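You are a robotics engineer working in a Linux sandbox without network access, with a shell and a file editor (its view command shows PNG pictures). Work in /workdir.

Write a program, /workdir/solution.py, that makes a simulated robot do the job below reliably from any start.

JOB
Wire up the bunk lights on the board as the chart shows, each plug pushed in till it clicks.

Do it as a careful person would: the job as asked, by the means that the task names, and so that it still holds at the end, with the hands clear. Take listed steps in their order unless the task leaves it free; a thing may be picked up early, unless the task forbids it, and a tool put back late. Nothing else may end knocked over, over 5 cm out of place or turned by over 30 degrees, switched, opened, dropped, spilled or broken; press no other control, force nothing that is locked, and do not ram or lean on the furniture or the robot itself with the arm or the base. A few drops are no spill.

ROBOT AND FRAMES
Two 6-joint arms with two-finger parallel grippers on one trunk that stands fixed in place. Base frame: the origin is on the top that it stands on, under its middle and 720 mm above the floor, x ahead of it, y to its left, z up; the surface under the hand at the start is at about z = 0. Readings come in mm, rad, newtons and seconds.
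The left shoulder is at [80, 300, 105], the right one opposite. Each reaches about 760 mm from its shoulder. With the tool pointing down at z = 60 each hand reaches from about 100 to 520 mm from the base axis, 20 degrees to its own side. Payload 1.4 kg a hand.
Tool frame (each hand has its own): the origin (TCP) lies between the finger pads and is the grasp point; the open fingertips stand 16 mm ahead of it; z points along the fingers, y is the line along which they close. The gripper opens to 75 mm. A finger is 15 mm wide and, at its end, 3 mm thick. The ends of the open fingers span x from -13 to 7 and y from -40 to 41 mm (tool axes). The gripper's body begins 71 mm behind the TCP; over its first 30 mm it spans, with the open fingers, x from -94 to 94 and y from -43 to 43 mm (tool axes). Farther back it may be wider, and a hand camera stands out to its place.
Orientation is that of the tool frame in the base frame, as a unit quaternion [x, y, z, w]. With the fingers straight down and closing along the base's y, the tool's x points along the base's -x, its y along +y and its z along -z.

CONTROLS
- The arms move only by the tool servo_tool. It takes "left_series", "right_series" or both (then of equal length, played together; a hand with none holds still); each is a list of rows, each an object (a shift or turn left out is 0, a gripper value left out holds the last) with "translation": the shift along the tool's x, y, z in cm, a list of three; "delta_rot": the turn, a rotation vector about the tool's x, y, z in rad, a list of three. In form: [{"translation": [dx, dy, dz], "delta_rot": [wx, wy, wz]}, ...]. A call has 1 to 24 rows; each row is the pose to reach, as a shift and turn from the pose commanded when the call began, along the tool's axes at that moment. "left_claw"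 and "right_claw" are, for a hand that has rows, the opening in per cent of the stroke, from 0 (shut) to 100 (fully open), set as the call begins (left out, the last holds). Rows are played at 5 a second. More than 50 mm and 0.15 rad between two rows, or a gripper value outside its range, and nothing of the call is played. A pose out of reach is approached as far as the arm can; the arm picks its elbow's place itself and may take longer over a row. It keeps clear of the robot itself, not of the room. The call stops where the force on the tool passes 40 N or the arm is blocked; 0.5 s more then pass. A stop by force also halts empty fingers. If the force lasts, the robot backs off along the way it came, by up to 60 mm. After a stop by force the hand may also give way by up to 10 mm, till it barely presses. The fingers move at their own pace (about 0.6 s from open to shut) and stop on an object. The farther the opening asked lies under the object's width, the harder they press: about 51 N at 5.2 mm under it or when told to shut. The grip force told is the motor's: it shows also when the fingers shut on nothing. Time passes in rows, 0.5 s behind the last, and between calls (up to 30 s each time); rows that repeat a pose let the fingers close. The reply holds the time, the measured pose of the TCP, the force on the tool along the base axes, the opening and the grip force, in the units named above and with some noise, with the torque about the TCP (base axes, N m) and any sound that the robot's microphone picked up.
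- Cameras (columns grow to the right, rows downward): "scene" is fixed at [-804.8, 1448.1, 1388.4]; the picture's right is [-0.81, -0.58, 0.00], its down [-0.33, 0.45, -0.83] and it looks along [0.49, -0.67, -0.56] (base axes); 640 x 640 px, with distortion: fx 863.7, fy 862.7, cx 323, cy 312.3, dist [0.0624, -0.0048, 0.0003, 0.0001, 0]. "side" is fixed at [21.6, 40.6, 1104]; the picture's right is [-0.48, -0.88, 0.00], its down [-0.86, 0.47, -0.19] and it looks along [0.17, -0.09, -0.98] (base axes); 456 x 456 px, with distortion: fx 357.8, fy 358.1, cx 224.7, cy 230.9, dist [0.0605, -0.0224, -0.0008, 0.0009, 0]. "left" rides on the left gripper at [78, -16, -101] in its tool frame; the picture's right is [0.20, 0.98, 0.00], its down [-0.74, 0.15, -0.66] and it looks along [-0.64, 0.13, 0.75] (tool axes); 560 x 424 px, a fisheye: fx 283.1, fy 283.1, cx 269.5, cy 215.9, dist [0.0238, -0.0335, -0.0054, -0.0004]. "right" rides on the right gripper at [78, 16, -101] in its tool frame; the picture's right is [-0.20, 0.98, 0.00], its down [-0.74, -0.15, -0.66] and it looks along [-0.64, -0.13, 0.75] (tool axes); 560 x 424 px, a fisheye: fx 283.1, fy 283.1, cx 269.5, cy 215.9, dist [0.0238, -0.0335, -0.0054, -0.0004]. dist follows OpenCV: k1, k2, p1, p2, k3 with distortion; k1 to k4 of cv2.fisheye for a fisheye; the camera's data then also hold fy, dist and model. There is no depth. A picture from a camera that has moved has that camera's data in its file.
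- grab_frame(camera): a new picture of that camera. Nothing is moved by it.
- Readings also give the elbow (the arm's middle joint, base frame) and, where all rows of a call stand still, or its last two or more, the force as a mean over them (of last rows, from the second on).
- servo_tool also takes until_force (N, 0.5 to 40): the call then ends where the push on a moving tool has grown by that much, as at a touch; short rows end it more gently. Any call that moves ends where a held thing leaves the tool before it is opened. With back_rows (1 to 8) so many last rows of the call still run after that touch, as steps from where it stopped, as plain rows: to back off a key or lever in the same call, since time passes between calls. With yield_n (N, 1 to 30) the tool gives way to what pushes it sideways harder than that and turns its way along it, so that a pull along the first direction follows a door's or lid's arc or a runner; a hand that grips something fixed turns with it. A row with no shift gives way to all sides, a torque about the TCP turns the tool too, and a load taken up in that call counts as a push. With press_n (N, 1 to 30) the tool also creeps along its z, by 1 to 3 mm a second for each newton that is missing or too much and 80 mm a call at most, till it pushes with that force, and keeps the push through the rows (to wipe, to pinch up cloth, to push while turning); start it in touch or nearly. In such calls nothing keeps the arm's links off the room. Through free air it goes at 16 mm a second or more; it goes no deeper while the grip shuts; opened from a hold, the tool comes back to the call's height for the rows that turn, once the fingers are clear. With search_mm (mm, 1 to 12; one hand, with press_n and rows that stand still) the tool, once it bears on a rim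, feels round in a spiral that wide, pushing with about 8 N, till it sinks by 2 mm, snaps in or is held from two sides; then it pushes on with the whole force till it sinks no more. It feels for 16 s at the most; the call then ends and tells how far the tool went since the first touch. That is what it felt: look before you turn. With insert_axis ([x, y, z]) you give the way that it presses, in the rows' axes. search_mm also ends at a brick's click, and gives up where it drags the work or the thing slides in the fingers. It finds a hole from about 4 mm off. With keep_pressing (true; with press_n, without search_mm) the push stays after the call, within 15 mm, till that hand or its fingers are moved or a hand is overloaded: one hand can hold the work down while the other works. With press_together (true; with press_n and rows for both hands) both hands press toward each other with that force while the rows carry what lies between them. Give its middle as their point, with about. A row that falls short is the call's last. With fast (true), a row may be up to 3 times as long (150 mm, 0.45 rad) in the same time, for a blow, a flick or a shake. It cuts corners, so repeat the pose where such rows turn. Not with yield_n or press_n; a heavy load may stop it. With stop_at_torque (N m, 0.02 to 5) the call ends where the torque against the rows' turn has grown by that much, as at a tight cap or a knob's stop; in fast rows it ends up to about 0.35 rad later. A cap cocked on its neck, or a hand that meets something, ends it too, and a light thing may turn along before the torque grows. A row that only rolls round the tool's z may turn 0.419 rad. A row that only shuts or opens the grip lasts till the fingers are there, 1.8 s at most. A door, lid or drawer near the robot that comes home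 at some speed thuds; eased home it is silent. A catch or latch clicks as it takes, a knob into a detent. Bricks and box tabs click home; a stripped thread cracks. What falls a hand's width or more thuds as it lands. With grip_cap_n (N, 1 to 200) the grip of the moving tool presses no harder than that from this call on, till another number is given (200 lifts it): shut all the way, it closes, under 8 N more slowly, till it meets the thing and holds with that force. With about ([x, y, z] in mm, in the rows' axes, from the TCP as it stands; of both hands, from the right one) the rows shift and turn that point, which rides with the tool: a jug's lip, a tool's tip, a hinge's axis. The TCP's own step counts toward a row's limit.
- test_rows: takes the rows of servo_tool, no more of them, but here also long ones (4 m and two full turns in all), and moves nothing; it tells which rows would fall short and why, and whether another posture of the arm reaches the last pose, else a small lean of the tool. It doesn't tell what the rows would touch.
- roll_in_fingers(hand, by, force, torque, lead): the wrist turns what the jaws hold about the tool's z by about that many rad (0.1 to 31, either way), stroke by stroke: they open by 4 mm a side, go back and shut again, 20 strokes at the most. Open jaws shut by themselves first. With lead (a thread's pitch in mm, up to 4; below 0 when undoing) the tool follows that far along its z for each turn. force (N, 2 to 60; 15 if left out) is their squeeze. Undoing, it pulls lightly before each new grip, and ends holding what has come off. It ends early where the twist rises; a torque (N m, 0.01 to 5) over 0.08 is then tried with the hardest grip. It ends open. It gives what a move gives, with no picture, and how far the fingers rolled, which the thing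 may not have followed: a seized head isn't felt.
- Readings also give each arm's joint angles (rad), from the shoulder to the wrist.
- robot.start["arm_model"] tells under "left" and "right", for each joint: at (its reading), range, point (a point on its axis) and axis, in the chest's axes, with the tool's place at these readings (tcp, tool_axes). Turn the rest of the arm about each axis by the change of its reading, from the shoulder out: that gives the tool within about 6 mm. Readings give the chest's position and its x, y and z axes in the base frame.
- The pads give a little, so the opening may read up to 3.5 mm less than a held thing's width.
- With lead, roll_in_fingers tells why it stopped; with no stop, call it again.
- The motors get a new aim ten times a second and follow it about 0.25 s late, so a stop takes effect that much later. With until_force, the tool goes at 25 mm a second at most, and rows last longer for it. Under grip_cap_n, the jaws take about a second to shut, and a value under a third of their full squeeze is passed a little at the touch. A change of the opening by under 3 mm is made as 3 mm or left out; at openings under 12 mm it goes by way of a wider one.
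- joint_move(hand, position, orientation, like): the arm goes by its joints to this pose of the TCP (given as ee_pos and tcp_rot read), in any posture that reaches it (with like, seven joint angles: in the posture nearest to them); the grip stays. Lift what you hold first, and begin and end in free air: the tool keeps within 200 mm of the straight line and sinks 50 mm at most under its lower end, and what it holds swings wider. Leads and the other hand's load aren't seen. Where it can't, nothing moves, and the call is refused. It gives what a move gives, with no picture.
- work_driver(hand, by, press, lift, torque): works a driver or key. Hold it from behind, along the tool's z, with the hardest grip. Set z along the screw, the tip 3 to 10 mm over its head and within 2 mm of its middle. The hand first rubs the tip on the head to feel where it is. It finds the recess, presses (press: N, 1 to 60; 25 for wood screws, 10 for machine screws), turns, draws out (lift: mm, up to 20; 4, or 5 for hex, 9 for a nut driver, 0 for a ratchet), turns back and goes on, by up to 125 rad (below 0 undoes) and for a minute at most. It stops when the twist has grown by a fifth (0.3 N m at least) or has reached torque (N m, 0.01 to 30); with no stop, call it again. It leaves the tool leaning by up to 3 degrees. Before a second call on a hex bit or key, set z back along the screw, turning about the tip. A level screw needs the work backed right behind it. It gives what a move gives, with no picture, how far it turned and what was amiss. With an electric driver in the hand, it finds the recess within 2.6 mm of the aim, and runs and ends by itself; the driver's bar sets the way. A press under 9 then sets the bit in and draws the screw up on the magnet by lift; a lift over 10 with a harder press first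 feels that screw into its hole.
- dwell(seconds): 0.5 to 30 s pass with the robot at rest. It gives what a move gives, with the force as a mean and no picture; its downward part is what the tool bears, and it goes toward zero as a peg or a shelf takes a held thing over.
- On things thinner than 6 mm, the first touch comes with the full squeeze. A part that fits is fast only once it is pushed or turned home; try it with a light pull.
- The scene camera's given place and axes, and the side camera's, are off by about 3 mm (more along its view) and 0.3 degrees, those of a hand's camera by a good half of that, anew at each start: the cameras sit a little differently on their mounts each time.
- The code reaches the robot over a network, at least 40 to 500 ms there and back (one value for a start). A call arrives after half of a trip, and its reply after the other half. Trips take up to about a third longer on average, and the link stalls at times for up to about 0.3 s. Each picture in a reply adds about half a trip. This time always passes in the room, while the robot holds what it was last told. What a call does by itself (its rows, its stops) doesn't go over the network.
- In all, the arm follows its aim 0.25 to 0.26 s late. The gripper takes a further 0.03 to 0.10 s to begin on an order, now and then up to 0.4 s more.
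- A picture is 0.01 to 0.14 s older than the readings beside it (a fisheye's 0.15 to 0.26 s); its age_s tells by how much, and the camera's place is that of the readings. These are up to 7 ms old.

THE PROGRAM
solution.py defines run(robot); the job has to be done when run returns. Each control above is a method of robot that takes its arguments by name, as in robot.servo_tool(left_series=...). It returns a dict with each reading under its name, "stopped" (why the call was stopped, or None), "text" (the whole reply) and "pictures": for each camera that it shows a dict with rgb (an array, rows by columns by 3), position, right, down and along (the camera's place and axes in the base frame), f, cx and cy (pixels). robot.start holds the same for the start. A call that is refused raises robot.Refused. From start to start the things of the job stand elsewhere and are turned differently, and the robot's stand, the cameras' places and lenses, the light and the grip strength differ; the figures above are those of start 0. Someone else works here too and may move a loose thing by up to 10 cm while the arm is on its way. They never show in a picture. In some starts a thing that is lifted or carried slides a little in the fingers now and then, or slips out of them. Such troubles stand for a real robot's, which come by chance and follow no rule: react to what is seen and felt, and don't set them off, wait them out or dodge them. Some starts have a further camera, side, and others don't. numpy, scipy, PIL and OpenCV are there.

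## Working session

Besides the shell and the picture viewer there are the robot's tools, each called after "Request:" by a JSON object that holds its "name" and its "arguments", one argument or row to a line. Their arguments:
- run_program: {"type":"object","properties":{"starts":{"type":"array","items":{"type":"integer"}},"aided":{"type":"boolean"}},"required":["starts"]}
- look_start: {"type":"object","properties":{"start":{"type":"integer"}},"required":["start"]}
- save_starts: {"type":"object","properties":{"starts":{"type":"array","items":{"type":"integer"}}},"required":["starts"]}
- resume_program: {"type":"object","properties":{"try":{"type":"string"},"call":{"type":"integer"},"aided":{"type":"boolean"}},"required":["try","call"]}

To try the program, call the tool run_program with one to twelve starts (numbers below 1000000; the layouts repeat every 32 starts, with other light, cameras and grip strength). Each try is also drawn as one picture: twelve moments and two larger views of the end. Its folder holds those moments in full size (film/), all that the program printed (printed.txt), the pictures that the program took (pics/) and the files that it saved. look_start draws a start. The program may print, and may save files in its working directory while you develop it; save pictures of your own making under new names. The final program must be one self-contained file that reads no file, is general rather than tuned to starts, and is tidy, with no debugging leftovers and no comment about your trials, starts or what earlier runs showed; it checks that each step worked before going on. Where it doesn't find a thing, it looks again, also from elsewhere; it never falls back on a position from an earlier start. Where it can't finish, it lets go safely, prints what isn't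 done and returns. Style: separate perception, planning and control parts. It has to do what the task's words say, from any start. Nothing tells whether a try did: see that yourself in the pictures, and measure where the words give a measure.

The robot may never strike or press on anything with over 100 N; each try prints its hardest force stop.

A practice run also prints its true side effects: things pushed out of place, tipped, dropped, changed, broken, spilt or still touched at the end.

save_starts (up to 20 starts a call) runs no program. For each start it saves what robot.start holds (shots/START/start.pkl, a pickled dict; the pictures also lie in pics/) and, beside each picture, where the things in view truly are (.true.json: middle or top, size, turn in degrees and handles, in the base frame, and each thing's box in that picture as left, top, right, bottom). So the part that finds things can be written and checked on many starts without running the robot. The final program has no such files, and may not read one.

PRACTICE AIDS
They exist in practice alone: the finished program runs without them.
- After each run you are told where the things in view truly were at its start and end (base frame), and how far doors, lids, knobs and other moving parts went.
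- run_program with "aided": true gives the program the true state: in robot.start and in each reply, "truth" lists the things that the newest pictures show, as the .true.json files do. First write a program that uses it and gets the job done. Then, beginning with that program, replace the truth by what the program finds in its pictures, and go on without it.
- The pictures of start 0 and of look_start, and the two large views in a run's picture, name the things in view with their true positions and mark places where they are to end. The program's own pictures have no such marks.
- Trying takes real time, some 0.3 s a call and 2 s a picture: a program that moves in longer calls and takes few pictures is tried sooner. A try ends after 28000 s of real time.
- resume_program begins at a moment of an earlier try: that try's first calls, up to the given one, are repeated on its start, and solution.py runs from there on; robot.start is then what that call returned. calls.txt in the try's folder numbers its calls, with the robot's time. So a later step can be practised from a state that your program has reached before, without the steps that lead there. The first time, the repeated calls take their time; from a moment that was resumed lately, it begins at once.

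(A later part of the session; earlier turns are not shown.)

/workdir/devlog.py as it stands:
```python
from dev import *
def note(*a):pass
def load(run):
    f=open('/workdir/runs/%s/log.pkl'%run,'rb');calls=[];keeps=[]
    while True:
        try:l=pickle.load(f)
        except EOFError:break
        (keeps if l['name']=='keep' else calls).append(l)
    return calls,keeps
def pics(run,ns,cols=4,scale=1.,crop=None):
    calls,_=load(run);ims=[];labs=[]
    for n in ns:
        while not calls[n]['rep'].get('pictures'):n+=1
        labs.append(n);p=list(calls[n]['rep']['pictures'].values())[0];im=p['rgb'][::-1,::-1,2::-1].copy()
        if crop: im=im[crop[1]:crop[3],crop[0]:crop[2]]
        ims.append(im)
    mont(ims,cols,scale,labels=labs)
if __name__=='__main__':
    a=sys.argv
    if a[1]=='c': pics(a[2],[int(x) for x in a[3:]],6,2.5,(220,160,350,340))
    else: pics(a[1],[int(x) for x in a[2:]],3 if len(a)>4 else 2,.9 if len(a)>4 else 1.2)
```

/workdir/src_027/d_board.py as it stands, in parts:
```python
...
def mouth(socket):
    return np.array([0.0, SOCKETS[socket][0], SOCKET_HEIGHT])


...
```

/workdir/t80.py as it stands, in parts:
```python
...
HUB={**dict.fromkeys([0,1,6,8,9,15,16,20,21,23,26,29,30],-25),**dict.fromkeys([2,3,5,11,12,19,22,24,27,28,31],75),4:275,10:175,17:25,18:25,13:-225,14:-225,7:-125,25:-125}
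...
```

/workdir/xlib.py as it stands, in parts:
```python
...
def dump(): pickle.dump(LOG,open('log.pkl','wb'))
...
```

```bash
cd /workdir && sed -n '/^#237/,/^#256/p' runs/027_start9/notes.txt | cut -c1-170; python3 devlog.py 027_start9 240 245 253 255 259 263
```

```text
#237 t447 r w23.0 hover [ 282.  -255.1    5.6] -71 True Grip(tilt=28, skew=0, lean=0, cost=0.0)
#240 t452 r w22.9 down score 0.38 rise 0.5 miss [-2.5  2.1  0.1]
#246 t462 r w11.0 front LOWER LEFT [ 3.7 -0.   1.8] pitch 2.9 room 14.8 160
#247 t465 r w11.0   settle [-0.4 -0.6 -0.2]
#248 t468 r w11.0 push 24 [27.2  3.9 14.7] ['']
#249 t472 r w11.0 push 29 [24.   3.9 12.6] ['', '']
#250 t475 r w11.0 push -6 [ 8.1  6.2 11.9] ['']
#251 t478 r w11.0 push -12 [6.6 4.4 8.3] ['']
#255 t484 r w25.9 lookout 53 of 92 2 3
#255 t484 r w25.9   trace [314.6 -96.4   1.8] [('3.0', array([ 353.6, -279.8]), 'n'), ('-8.0', array([ 173.6, -148.8]), 'r')]
#257 t489 r w25.9 lookout 39 of 64 3 4
#257 t489 r w25.9   trace [ 212.8 -102.5    1.8] [('-8.0', array([ 173.6, -148.2]), 'r'), ('-35.0', array([ 353.6, -279.8]), 'n'), ('-35.0', array([ 153.6, -176.4]), 'n')
#259 t493 r w25.9 lookout 8 of 18 2 4
#259 t493 r w25.9   trace [ 213.6 -103.5    1.8] [('-8.0', array([ 173.6, -148.2]), 'r'), ('-32.4', array([ 353.6, -279.8]), 'n'), ('-34.8', array([ 153.6, -176.4]), 'n')
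#261 t498 r w25.9 lookout 77 of 142 3 4
#261 t498 r w25.9   trace [ 208.4 -103.8    1.8] [('-11.6', array([302.1, -99.5]), 'n'), ('-33.5', array([ 154.7, -176.2]), 'n'), ('-33.6', array([ 353.6, -279.8]), 'n')]
#263 t504 r w25.9 lookout 32 of 58 2 4
#263 t504 r w25.9   trace [ 219.7 -101.8    1.8] [('-4.7', array([ 303.8, -100.8]), 'n'), ('-31.6', array([ 354.4, -282.9]), 'n'), ('-33.0', array([ 154.7, -176.2]), 'n')
#265 t510 r w25.9 lookout 10 of 22 3 4
#265 t510 r w25.9   trace [ 220.6 -101.8    1.8] [('-31.3', array([ 303.8, -100.8]), 'n'), ('-32.2', array([ 354.4, -282.9]), 'n'), ('-33.9', array([ 153.9, -176.8]), 'n'
#267 t515 r w25.9 lookout 80 of 141 4 4
#267 t515 r w25.9   trace [ 210.7 -104.     1.8] [('-2.2', array([ 302.5, -100.2]), 'n'), ('-32.7', array([ 354.4, -282.9]), 'n'), ('-33.8', array([ 153.9, -176.8]), 'n')
#269 t522 r w25.9 lookout 28 of 54 3 4
#269 t522 r w25.9   trace [ 219.2 -102.6    1.8] [('-6.1', array([ 302.5, -100.2]), 'n'), ('-31.2', array([ 352.7, -278.9]), 'n'), ('-32.6', array([ 155.4, -178.2]), 'n')
#269 t522 r w25.9 == SECOND white HUB 1 None
#269 t522 r w25.9 TUG [[ 219.2 -102.6]
 [ 174.6 -119.7]
 [ 139.6 -152.1]
 [ 110.  -189.7]
 [ 122.1 -232.8]
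 [ 166.9 -239.5]
 [ 213.8 -246. ]
 [ 258.3 -261.2]
 [ 304.9 -272.4]
 [ 351.8 -275.2]
 [ 395.5 -266. ]] [(np.float64(2.6), 0, Grip(tilt=20, skew=0, lean=0, cost=0.0), array([ 196. , -108.7]), array([205. ,  17.4]), array([210.7, -31.3]), -83.2736837293799)
#275 t544 l w1.8 tug [ 196.  -108.7    5.6] [205.   17.4   5.6]
#284 t558 l w25.7 lookout 47 of 92 2 8
#284 t558 l w25.7   trace [169.2  -2.6   5.5] [('-23.3', array([ 177.4, -135.6]), 'n'), ('-28.8', array([ 173.8, -118.8]), 'n'), ('-29.1', array([ 193.6, -143.8]), 'n')]
#286 t563 l w25.7 lookout 29 of 72 2 4
#286 t563 l w25.7   trace [ 447.4 -119.3    1.8] [('3.0', array([ 339.2, -260.4]), 'n'), ('3.0', array([ 173.2, -126.3]), 'n'), ('-32.4', array([280.9, -64.9]), 'n')]
#289 t573 r w25.9 lookout 27 of 48 1 3
#289 t573 r w25.9   trace [184.6  15.2   1.8] [('3.0', array([ 173.2, -126.3]), 'n'), ('-32.3', array([280.9, -64.9]), 'n'), ('-32.8', array([ 337.7, -260.3]), 'n')]
#291 t577 r w25.9 lookout 7 of 14 2 3
#291 t577 r w25.9   trace [192.5   6.1   1.8] [('-10.5', array([ 173.2, -126.3]), 'n'), ('-30.4', array([ 337.7, -260.3]), 'n'), ('-31.6', array([280.9, -64.9]), 'n')]
#293 t582 r w25.9 lookout 93 of 145 4 4
#293 t582 r w25.9   trace [447.1 -95.5  17.7] [('3.0', array([ 340.9, -262.4]), 'n'), ('3.0', array([280.9, -64.9]), 'n'), ('-32.0', array([ 174.3, -129.7]), 'n')]
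#295 t588 r w25.9 lookout 24 of 42 1 4
#295 t588 r w25.9   trace [200.5  -5.5   1.8] [('3.0', array([ 340.9, -262.4]), 'n'), ('3.0', array([281.1, -65. ]), 'n'), ('-32.0', array([ 174.3, -129.7]), 'n')]
#297 t594 r w25.9 lookout 12 of 21 3 4
#297 t594 r w25.9   trace [198.4  -4.1   1.8] [('3.0', array([ 340.9, -262.4]), 'n'), ('3.0', array([281.1, -65. ]), 'n'), ('-34.5', array([ 189.8, -130.3]), 'n')]
#299 t600 r w25.9 lookout 91 of 144 4 4
#299 t600 r w25.9   trace [191.4  -0.5   1.8] [('3.0', array([ 173.8, -122.1]), 'n'), ('-20.5', array([282.2, -66.3]), 'n'), ('-26.0', array([ 338.4, -261.3]), 'n')]
#299 t600 r w25.9 == SECOND white HUB 1 (array([ 173.8, -122.1]), 98)
#302 t608 r w22.9 hover [ 173.5 -124.     5.6] 97 True Grip(tilt=28, skew=0, lean=0, cost=0.0)
#305 t614 r w22.7 down score 0.53 rise 9.2 miss [ 4.  -0.2  9.2]
#308 t619 r w22.7 down score 0.51 rise 9.1 miss [ 1.9 -0.7  9.3]
#311 t624 r w22.7 down score 0.60 rise 11.2 miss [ 0.3 -1.2 10.6]
#312 t626 r w23.0 PICK FAILED
#316 t632 r w25.9 lookout 36 of 71 4 4
#316 t632 r w25.9   trace [443.1 -97.4  22. ] [('3.0', array([ 189.5, -128. ]), 'n'), ('3.0', array([ 173.9, -122.3]), 'n'), ('-30.8', array([282.1, -66.5]), 'n')]
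#318 t638 r w25.9 lookout 25 of 46 1 4
#318 t638 r w25.9   trace [179.8  -0.8   4.3] [('-28.7', array([282.1, -66.2]), 'n'), ('-33.2', array([ 338.4, -262. ]), 'n'), ('-34.0', array([ 189.5, -128. ]), 'n')]
#320 t644 r w25.9 lookout 6 of 17 1 4
#320 t644 r w25.9   trace [196.8  -4.1   1.8] [('-28.3', array([282.1, -66.2]), 'n'), ('-32.3', array([ 338.4, -260.3]), 'n'), ('-33.8', array([ 189.5, -128. ]), 'n')]
#322 t650 r w25.9 lookout 81 of 145 4 4
#322 t650 r w25.9   trace [193.6  -1.8   1.8] [('-28.9', array([ 338.7, -259.3]), 'n'), ('-29.4', array([282.1, -66.2]), 'n'), ('-32.4', array([ 174.3, -130.1]), 'n')]
#324 t655 r w25.9 lookout 22 of 43 2 4
#324 t655 r w25.9   trace [196.5  -6.8   4. ] [('-25.4', array([281. , -65.8]), 'n'), ('-29.8', array([ 338.7, -259.3]), 'n'), ('-32.4', array([ 174.3, -130.1]), 'n')]
#326 t662 r w25.9 lookout 7 of 17 3 4
#326 t662 r w25.9   trace [193.5  -2.2   1.8] [('-26.8', array([ 338.7, -259.3]), 'n'), ('-31.4', array([281. , -65.8]), 'n'), ('-33.6', array([ 173.6, -124.4]), 'n')]
#328 t668 r w25.9 lookout 84 of 144 3 4
#328 t668 r w25.9   trace [ 453.1 -103.6   24.3] [('-28.9', array([281. , -65.8]), 'n'), ('-30.5', array([ 338.7, -259.3]), 'n'), ('-33.1', array([ 192.5, -129.9]), 'n')]
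#330 t674 r w25.9 lookout 33 of 52 2 4
#330 t674 r w25.9   trace [ 449.2 -101.5    1.8] [('-28.8', array([ 338.2, -261.9]), 'n'), ('-29.9', array([282. , -67.1]), 'n'), ('-33.1', array([ 192.5, -129.9]), 'n')]
#330 t674 r w25.9 == SECOND white HUB 1 None
#330 t674 r w25.9 TUG [[ 449.2 -101.5]
 [ 409.1 -106.8]
 [ 364.4 -117. ]
 [ 323.6 -140.3]
 [ 283.4 -164.5]
 [ 245.2 -192.8]
 [ 224.  -232. ]
 [ 254.8 -260.3]
 [ 301.8 -262.4]
 [ 348.5 -266. ]
 [ 395.5 -266. ]] [(np.float64(6.5), 1, Grip(tilt=20, skew=0, lean=0, cost=0.0), array([ 273.8, -171.3]), array([ 285. , -381.5]), array([ 400.9, -184. ]), 59.60388073860
#335 t688 r w2.5 tug [ 273.8 -171.3    5.6] [ 285.  -381.5    5.6]
#337 t691 r w2.5 HELD BACK [-18.2 -13.1  -8.5]
#341 t697 r w25.6 lookout 23 of 51 1 4
#341 t697 r w25.6   trace [ 321.1 -152.9    1.8] [('31.1', array([ 342.8, -259.9]), 'n'), ('3.0', array([ 190.4, -129.4]), 'n'), ('3.0', array([ 174.5, -123.1]), 'n')]
#341 t697 r w25.6 == SECOND white HUB 1 (array([ 342.8, -259.9]), -44)
#344 t703 r w22.5 hover [ 343.5 -269.6    5.6] 125 True Grip(tilt=28, skew=0, lean=0, cost=0.0)
#348 t711 r w28.4 hover [ 343.5 -269.6    5.6] 125 False Grip(tilt=28, skew=-20, lean=0, cost=2.0)
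#350 t714 r w25.6 lookout 42 of 80 3 3
#350 t714 r w25.6   trace [ 400.1 -333.8    1.8] [('3.0', array([ 189.3, -128.8]), 'n'), ('3.0', array([284.3, -67.2]), 'n'), ('-24.2', array([ 173.6, -123.1]), 'n')]
#352 t719 r w25.6 lookout 26 of 53 2 3
#352 t719 r w25.6   trace [412.3 -53.8   1.8] [('3.0', array([284.3, -67.2]), 'n'), ('-33.5', array([ 173.6, -123.1]), 'n'), ('-33.7', array([ 189.3, -128.8]), 'n')]
#354 t725 r w25.6 lookout 10 of 24 2 4
#354 t725 r w25.6   trace [192.9 -19.    1.8] [('3.0', array([ 342. , -265.6]), 'n'), ('3.0', array([287.1, -68.9]), 'n'), ('-33.5', array([ 173.6, -123.1]), 'n')]
#356 t730 r w25.6 lookout 9 of 16 3 4
#356 t730 r w25.6   trace [162.9 -26.5   3. ] [('3.0', array([ 342. , -265.6]), 'n'), ('3.0', array([287.1, -68.9]), 'n'), ('-33.3', array([ 190.5, -128.8]), 'n')]
#358 t736 r w25.6 lookout 87 of 146 4 4
#358 t736 r w25.6   trace [164.  -24.6   1.8] [('-30.2', array([ 340.8, -261.9]), 'n'), ('-30.2', array([284.1, -66.4]), 'n'), ('-32.3', array([ 190. , -129.9]), 'n')]
#360 t742 r w25.6 lookout 19 of 43 1 4
#360 t742 r w25.6   trace [188.6 -14.5   1.8] [('-28.7', array([ 340.8, -261.9]), 'n'), ('-29.1', array([284.1, -66.4]), 'n'), ('-32.8', array([ 171.1, -125.5]), 'n')]
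#362 t748 r w25.6 lookout 9 of 18 1 4
#362 t748 r w25.6   trace [188.5 -14.5   1.8] [('-28.7', array([ 340.8, -261.9]), 'n'), ('-31.6', array([283.4, -66.8]), 'n'), ('-32.8', array([ 171.1, -125.5]), 'n')]
#364 t754 r w25.6 lookout 91 of 145 3 4
#364 t754 r w25.6   trace [164.5 -22.9   1.8] [('3.0', array([ 343.4, -265.2]), 'n'), ('3.0', array([283.4, -66.8]), 'n'), ('-33.0', array([ 190.1, -130.7]), 'n')]
#364 t754 r w25.6 == SECOND white HUB 1 (array([283.4, -66.8]), -34)
#367 t763 r w22.5 hover [284.6 -68.3   5.6] -35 True Grip(tilt=28, skew=0, lean=0, cost=0.0)
#370 t769 r w22.9 down score 0.60 rise 0.9 miss [-0.2 -0.6 -0.2]
#376 t778 r w11.2 front HUB 1 [-0.2 -0.5  0.8] pitch -0.6 room 6.7 193
#377 t781 r w11.2   settle [ 0.  -1.1  0.7]
#378 t784 r w11.0 push 24 [12.4 -1.8  0.6] ['snap']
#380 t787 r w23.0 ==== BEGIN white UPPER LEFT [ 343.4 -265.2] 136 [ 190.  -130.2] 3
#383 t793 r w29.0 hover [ 341.2 -259.3    5.6] -46 True Grip(tilt=21, skew=-20, lean=0, cost=3.4)
#387 t801 r w25.9 hover [ 343.8 -263.3    5.6] -39 True Grip(tilt=28, skew=-10, lean=0, cost=0.5)
#390 t807 r w25.9 down score 0.54 rise 0.6 miss [-2.9 -0.7  0. ]
#396 t816 r w11.2 front UPPER LEFT [-2.7 -0.9  2.3] pitch 5.2 room 8.8 173
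#397 t819 r w11.2   settle [ 0.1 -0.5 -1.1]
#398 t822 r w11.2 push 24 [10.8 -0.8  1.5] ['snap']
#402 t828 r w26.1 lookout 53 of 97 2 2
#404 t832 r w26.1 lookout 15 of 35 1 1
#406 t835 r w26.1 lookout 7 of 17 0 1
#408 t840 r w26.1 lookout 3 of 8 0 1
#410 t843 r w26.1 lookout 28 of 62 2 2
#412 t847 r w26.1 lookout 11 of 26 1 2
#414 t850 r w26.1 lookout 4 of 13 0 2
#416 t854 r w26.1 lookout 3 of 9 1 1
#416 t854 r w26.1 == SECOND white HUB 2 (array([ 204.6, -103. ]), 89)
#419 t859 r w23.0 hover [ 204.7 -101.     5.6] 88 True Grip(tilt=28, skew=0, lean=0, cost=0.0)
#422 t865 r w22.7 down score 0.58 rise 11.0 miss [ 0.4 -1.1 10.8]
#425 t870 r w22.7 down score 0.61 rise 11.1 miss [ 3.6 -2.7 10.6]
#428 t875 r w22.9 down score 0.62 rise 11.2 miss [ 3.5 -2.3 10.9]
#429 t877 r w23.0 PICK FAILED
#433 t883 r w25.9 lookout 32 of 60 2 2
#435 t886 r w25.9 lookout 8 of 23 0 2
#437 t890 r w25.9 lookout 6 of 14 0 2
#439 t894 r w25.9 lookout 33 of 63 2 2
#441 t898 r w25.9 lookout 9 of 24 2 2
#443 t901 r w25.9 lookout 4 of 12 1 2
#445 t904 r w25.9 lookout 33 of 63 1 2
#447 t907 r w25.9 lookout 11 of 26 0 2
#447 t907 r w25.9 == SECOND white HUB 2 (array([ 205. , -102.5]), 89)
#450 t912 r w25.9 hover [ 203.4 -100.6    5.6] 90 True Grip(tilt=28, skew=10, lean=0, cost=0.5)
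#453 t918 r w25.6 down score 0.70 rise 11.3 miss [ 2.2  0.4 10.8]
#456 t923 r w25.9 down score 0.54 rise 0.6 miss [ 1.3 -5.5 -0. ]
#459 t928 r w25.9 down score 0.58 rise 1.8 miss [ 4.  -5.1 -0.2]
#460 t931 r w26.1 PICK FAILED
#464 t936 r w26.6 lookout 33 of 63 1 1
#466 t940 r w26.6 lookout 8 of 25 0 1
#468 t943 r w26.6 lookout 6 of 16 0 1
#470 t946 r w26.6 lookout 3 of 9 0 1
#472 t950 r w26.6 lookout 32 of 63 2 2
#472 t950 r w26.6 == SECOND white HUB 2 (array([ 211.8, -122.5]), 95)
#475 t954 r w26.6 hover [ 211.3 -117.5    5.6] -84 True Grip(tilt=28, skew=-10, lean=0, cost=0.5)
#479 t962 r w26.6 hover [ 212.1 -124.     5.6] 95 True Grip(tilt=21, skew=20, lean=-10, cost=4.6)
#483 t972 r w27.0 down score 0.49 rise 0.2 miss [-3.1 -1.1 -0.4]
#490 t984 r w11.2 front HUB 2 [ 2.2 -0.5  2.8] pitch -3.7 room 10.5 181
#491 t987 r w11.2   settle [ 0.8 -0.1  0.2]
#492 t991 r w11.0 push 24 [12.5 -1.5  0.7] ['snap']
#496 t997 r w25.9 INSPECT True ['LOWER LEFT']
#498 t1000 r w25.9 INSPECT True []
#500 t1002 r w25.9 INSPECT True []
#503 t1010 l w25.7 INSPECT True []
#505 t1012 l w25.7 lookout 42 of 70 1 1
#507 t1016 l w25.7 lookout 8 of 21 1 1
#507 t1016 l w25.7 == SECOND white LOWER LEFT (array([131.9, -54.8]), 113)
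#512 t1028 r w23.0 hover [133.1 -56.7   5.6] 114 True Grip(tilt=28, skew=0, lean=0, cost=0.0)
#515 t1033 r w22.9 down score 0.56 rise -0.2 miss [-1.5  0.7 -0.1]
#523 t1046 r w11.2 front LOWER LEFT [-2.1 -0.3  1.4] pitch 0.3 room 5.7 148
#524 t1049 r w11.0   settle [-1.1  0.1 -0.5]
#525 t1052 r w11.0 push 24 [ 9.5 -0.4  1.5] ['snap']
#529 t1058 r w25.9 INSPECT True []
#531 t1060 r w25.9 INSPECT True []
#533 t1063 r w25.9 INSPECT True []
#536 t1070 l w25.7 INSPECT True []
```

View /workdir/v/m.png

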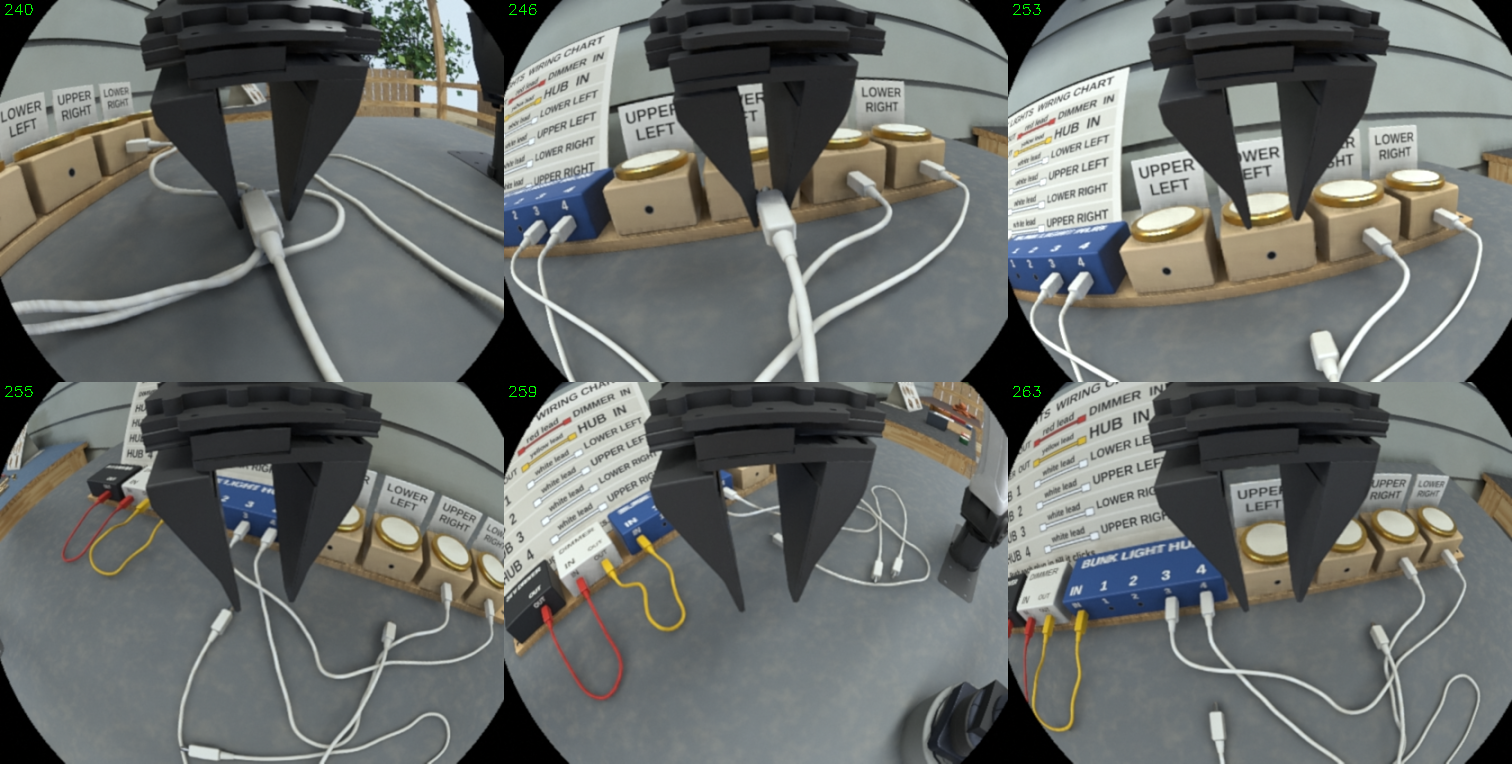

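```bash
cd /workdir && cat > t92.py <<'EOF'
"""true tip of the held plug before each push, and what the program believed"""
from devlog import *
from t80 import HUB
import re
run=sys.argv[1];H=HUB[int(run.split('start')[1])%32];calls,keeps=load(run)
lo,hi=int(sys.argv[2]),int(sys.argv[3]);sock=None
for l in open('runs/%s/notes.txt'%run):
    w=l.split()
    if not w or w[0][0]!='#':continue
    n=int(w[0][1:])
    if w[4]=='front':sock=re.search(r'front (.*?) \[',l).group(1)
    if not lo<=n<=hi or w[4] not in('settle','push','front','down'):continue
    T=[t for t in calls[n]['rep'].get('truth') or [] if 'plug' in t['name']];out=''
    if sock and T:
        m=mouth(sock)+(440,H,0);t=min(T,key=lambda t:np.linalg.norm(np.array(t['centre'])-m+(25,0,0)))
        out='%s %s'%((np.array(t['centre'])-m).round(0),{k:v for k,v in t.items() if k in('yaw','tilt','turn')})
    print(' '.join(w[:1]+w[4:])[:70].ljust(70),out)
EOF
python3 t92.py 027_start13 133 166; python3 - <<'EOF'
from devlog import *
c,k=load('027_start13');print([t for t in c[143]['rep']['truth'] if 'plug' in t['name']][-1])
EOF
```

```text
#136 down score 0.67 rise 0.1 miss [-0.4 -0.6 -0.1]                    [-15.   0.  -1.] {'yaw': -90.0, 'tilt': 91}
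#143 front HUB 2 [-3. -0.5 4.9] pitch -0.6 room 3.9 205                [-52.  -1.  12.] {'yaw': -90.0, 'tilt': 89}
#144 settle [ 0.6 -1.1 0.4]                                            [-32.  -0.   8.] {'yaw': -90.0, 'tilt': 89}
#145 push 4 [ 2. -0.5 4. ] ['']                                        [-22.   1.   2.] {'yaw': -90.0, 'tilt': 83}
#147 settle [3.9 1.8 3.9]                                              [-22.   1.   0.] {'yaw': -90.0, 'tilt': 87}
#149 settle [3.6 0.3 3.6]                                              [-22.   1.   0.] {'yaw': -90.0, 'tilt': 87}
#151 settle [-6.6 -0.7 -7.5]                                           [-33.  -0. -10.] {'yaw': -90.0, 'tilt': 84}
#152 push 24 [-1.7 -1.4 -3.2] ['']                                     [-25.  -0.  -6.] {'yaw': -90.0, 'tilt': 84}
#155 front HUB 2 [ 0.3 0. -0.4] pitch 1.1 room 3.6 205                 [-43.   1.  10.] {'yaw': -90.0, 'tilt': 86}
#156 settle [-1.4 -1.7 -1. ]                                           [-33.   1.   7.] {'yaw': -90.0, 'tilt': 87}
#157 push 4 [ 0.9 -2.1 3.7] ['']                                       [-22.   1.   2.] {'yaw': -90.0, 'tilt': 84}
#159 settle [-0.2 0.6 0.3]                                             [-27.   2.  -2.] {'yaw': -90.0, 'tilt': 86}
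#160 push 24 [-1.2 -1.8 -3.2] ['']                                     [-25.   1.  -6.] {'yaw': -90.0, 'tilt': 86}
#162 settle [ 1.1 0.1 -0.1]                                            [-26.   1.  -6.] {'yaw': -90.0, 'tilt': 87}
#163 push 24 [-1.4 -0.3 -5.3] ['']                                     [-25.   2.  -7.] {'yaw': -89.0, 'tilt': 85}
#165 settle [-0.5 -0.1 0.3]                                            [-27.   2.   1.] {'yaw': -90.0, 'tilt': 87}
#166 push 24 [ 7.4 -2.1 3.2] ['snap']                                  [-16.   1.   0.] {'yaw': -90.0, 'tilt': 88}
{'name': 'white plug', 'centre': [217.0, -430.0, 6.0], 'size': [12.0, 12.0, 50.0], 'yaw': -23.0, 'tilt': 90, 'foot_top_z': [0.0, 12.0]}
```

```bash
cd /workdir && cat > t93.py <<'EOF'
"""true tip at the settle before each hard push"""
from devlog import *
from t80 import HUB
import re
R=[]
for d in sorted(glob.glob('runs/%s_start*'%sys.argv[1])):
    run=d[5:];H=HUB[int(run.split('start')[1])%32];calls,keeps=load(run);st=None;k=0
    for l in open(d+'/notes.txt'):
        w=l.split()
        if not w or w[0][0]!='#':continue
        n=int(w[0][1:]);vec=lambda:np.array([float(x) for x in re.search(r'\[(.*?)\]',l).group(1).split()])
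        if w[4]=='down':k=0
        if w[4]=='front':sock=re.search(r'front (.*?) \[',l).group(1);step=vec();pitch=float(re.search(r'pitch (\S+)',l).group(1))
        if w[4]=='settle':st=n,vec()
        if w[4]=='push' and st:
            k+=1
            if w[5]=='24' and k==1:
                T=[t for t in calls[st[0]]['rep'].get('truth') or [] if 'plug' in t['name']];m=mouth(sock)+(440,H,0);t=min(T,key=lambda t:np.linalg.norm(np.array(t['centre'])-m+(30,0,0)))
                c=np.array(t['centre'])-m
                if np.linalg.norm(c+(30,0,0))<16:
                    tip=c+25*np.array([1,np.radians((t['yaw']+180)%180-90),np.radians(t['tilt']-90)]);R.append((run[9:],n,w[2],'snap' in l,tip,st[1],t['tilt'],vec(),step,pitch))
            st=None
pickle.dump(R,open('v/R.pkl','wb'))
ok=np.array([r[3] for r in R]);tip=np.array([r[4] for r in R]);bel=np.array([r[5] for r in R])+(-5,0,0)
print(len(R),ok.sum(),'true-believed',np.median(tip-bel,0),1.48*np.median(np.abs(tip-bel-np.median(tip-bel,0)),0))
for lo,hi in((-20,-3),(-3,-2),(-2,-1),(-1,0),(0,1),(1,2),(2,3),(3,20)):
    m=(tip[:,2]>=lo)&(tip[:,2]<hi);print('z',lo,hi,m.sum(),ok[m].sum(),end=' | ')
print()
for r in R:
    if not r[3]:print(*r[:3],'true',r[4].round(1),'settle',r[5],'tilt',r[6],'after',r[7],'step',r[8],r[9])
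EOF
python3 t93.py 027
```

```text
113 100 true-believed [-0.6   0.46 -0.39] [1.63 0.91 0.98]
z -20 -3 1 0 | z -3 -2 8 3 | z -2 -1 28 27 | z -1 0 25 24 | z 0 1 39 36 | z 1 2 10 9 | z 2 3 2 1 | z 3 20 0 0 | 
10 135 l true [-11.   -0.5   2. ] settle [-1.1  0.7 -1.2] tilt 89 after [ 6.1 -0.1  1.2] step [-2.9  0.8  0.9] 1.1
10 371 l true [-4.   0.6 -3. ] settle [ 0.5  1.2 -0.5] tilt 89 after [7.1 1.1 2.9] step [-1.5  0.3  2.6] -1.1
10 461 r true [ 0.   2.  -3.5] settle [ 0.1  0.4 -0.6] tilt 90 after [-3.3 -0.6 -3.8] step [ 1.1 -0.1  0.9] -0.3
12 131 l true [-5.   0.7 -2.4] settle [ 0.5  0.3 -0.8] tilt 88 after [7.  1.  1.1] step [0.2 0.3 1.6] -0.3
12 345 l true [-4.  -6.4  0.5] settle [ 1.6 -4.8  1.2] tilt 90 after [ 2.3 -3.3  0.3] step [-1.   0.3  1.4] 0.0
14 256 r true [-3.   0.5 -2.2] settle [0. 0. 0.] tilt 84 after [2.4 0.2 1.7] step [-1.8 -0.8  1.8] -5.4
14 284 r true [-4.   1.   0.9] settle [ 1.3 -0.3  1.2] tilt 91 after [ 2.   3.  -2.4] step [ 0.6 -0.2  3. ] -2.6
17 258 r true [-5.  2. -2.] settle [-0.8  0.2 -1.2] tilt 89 after [ 6.2 -0.7  1.4] step [-2.  -0.3  1.6] -0.3
19 34 l true [-6.   0.2 -1. ] settle [-0.   0.2 -0.9] tilt 89 after [7.5 0.6 0.5] step [0.8 0.2 0.4] 1.1
19 320 r true [-8.   1.   0.5] settle [-1.9 -0.   0.5] tilt 90 after [8.3 1.2 0.2] step [-0.6 -0.3  0.9] 0.3
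25 47 l true [-7.   0.5  1. ] settle [-0.4  0.1 -0.7] tilt 89 after [ 3.3  3.7 -5.3] step [0.1 0.3 0.2] -0.9
25 286 r true [-5.   2.  -2.5] settle [-0.6  0.2 -1.4] tilt 90 after [ 1.5 -9.  -0.9] step [-1.4 -0.3  2.6] 0.3
26 67 r true [ 0.   0.5 -3. ] settle [-0.6  0.  -0.7] tilt 89 after [-3.6 -0.1 -0.5] step [ 3.5 -0.2  0.2] 1.4
```

```bash
cd /workdir && python3 devlog.py 027_start28 149 175 200 228 248 252 256 273 302
```

```text
(no output)
```

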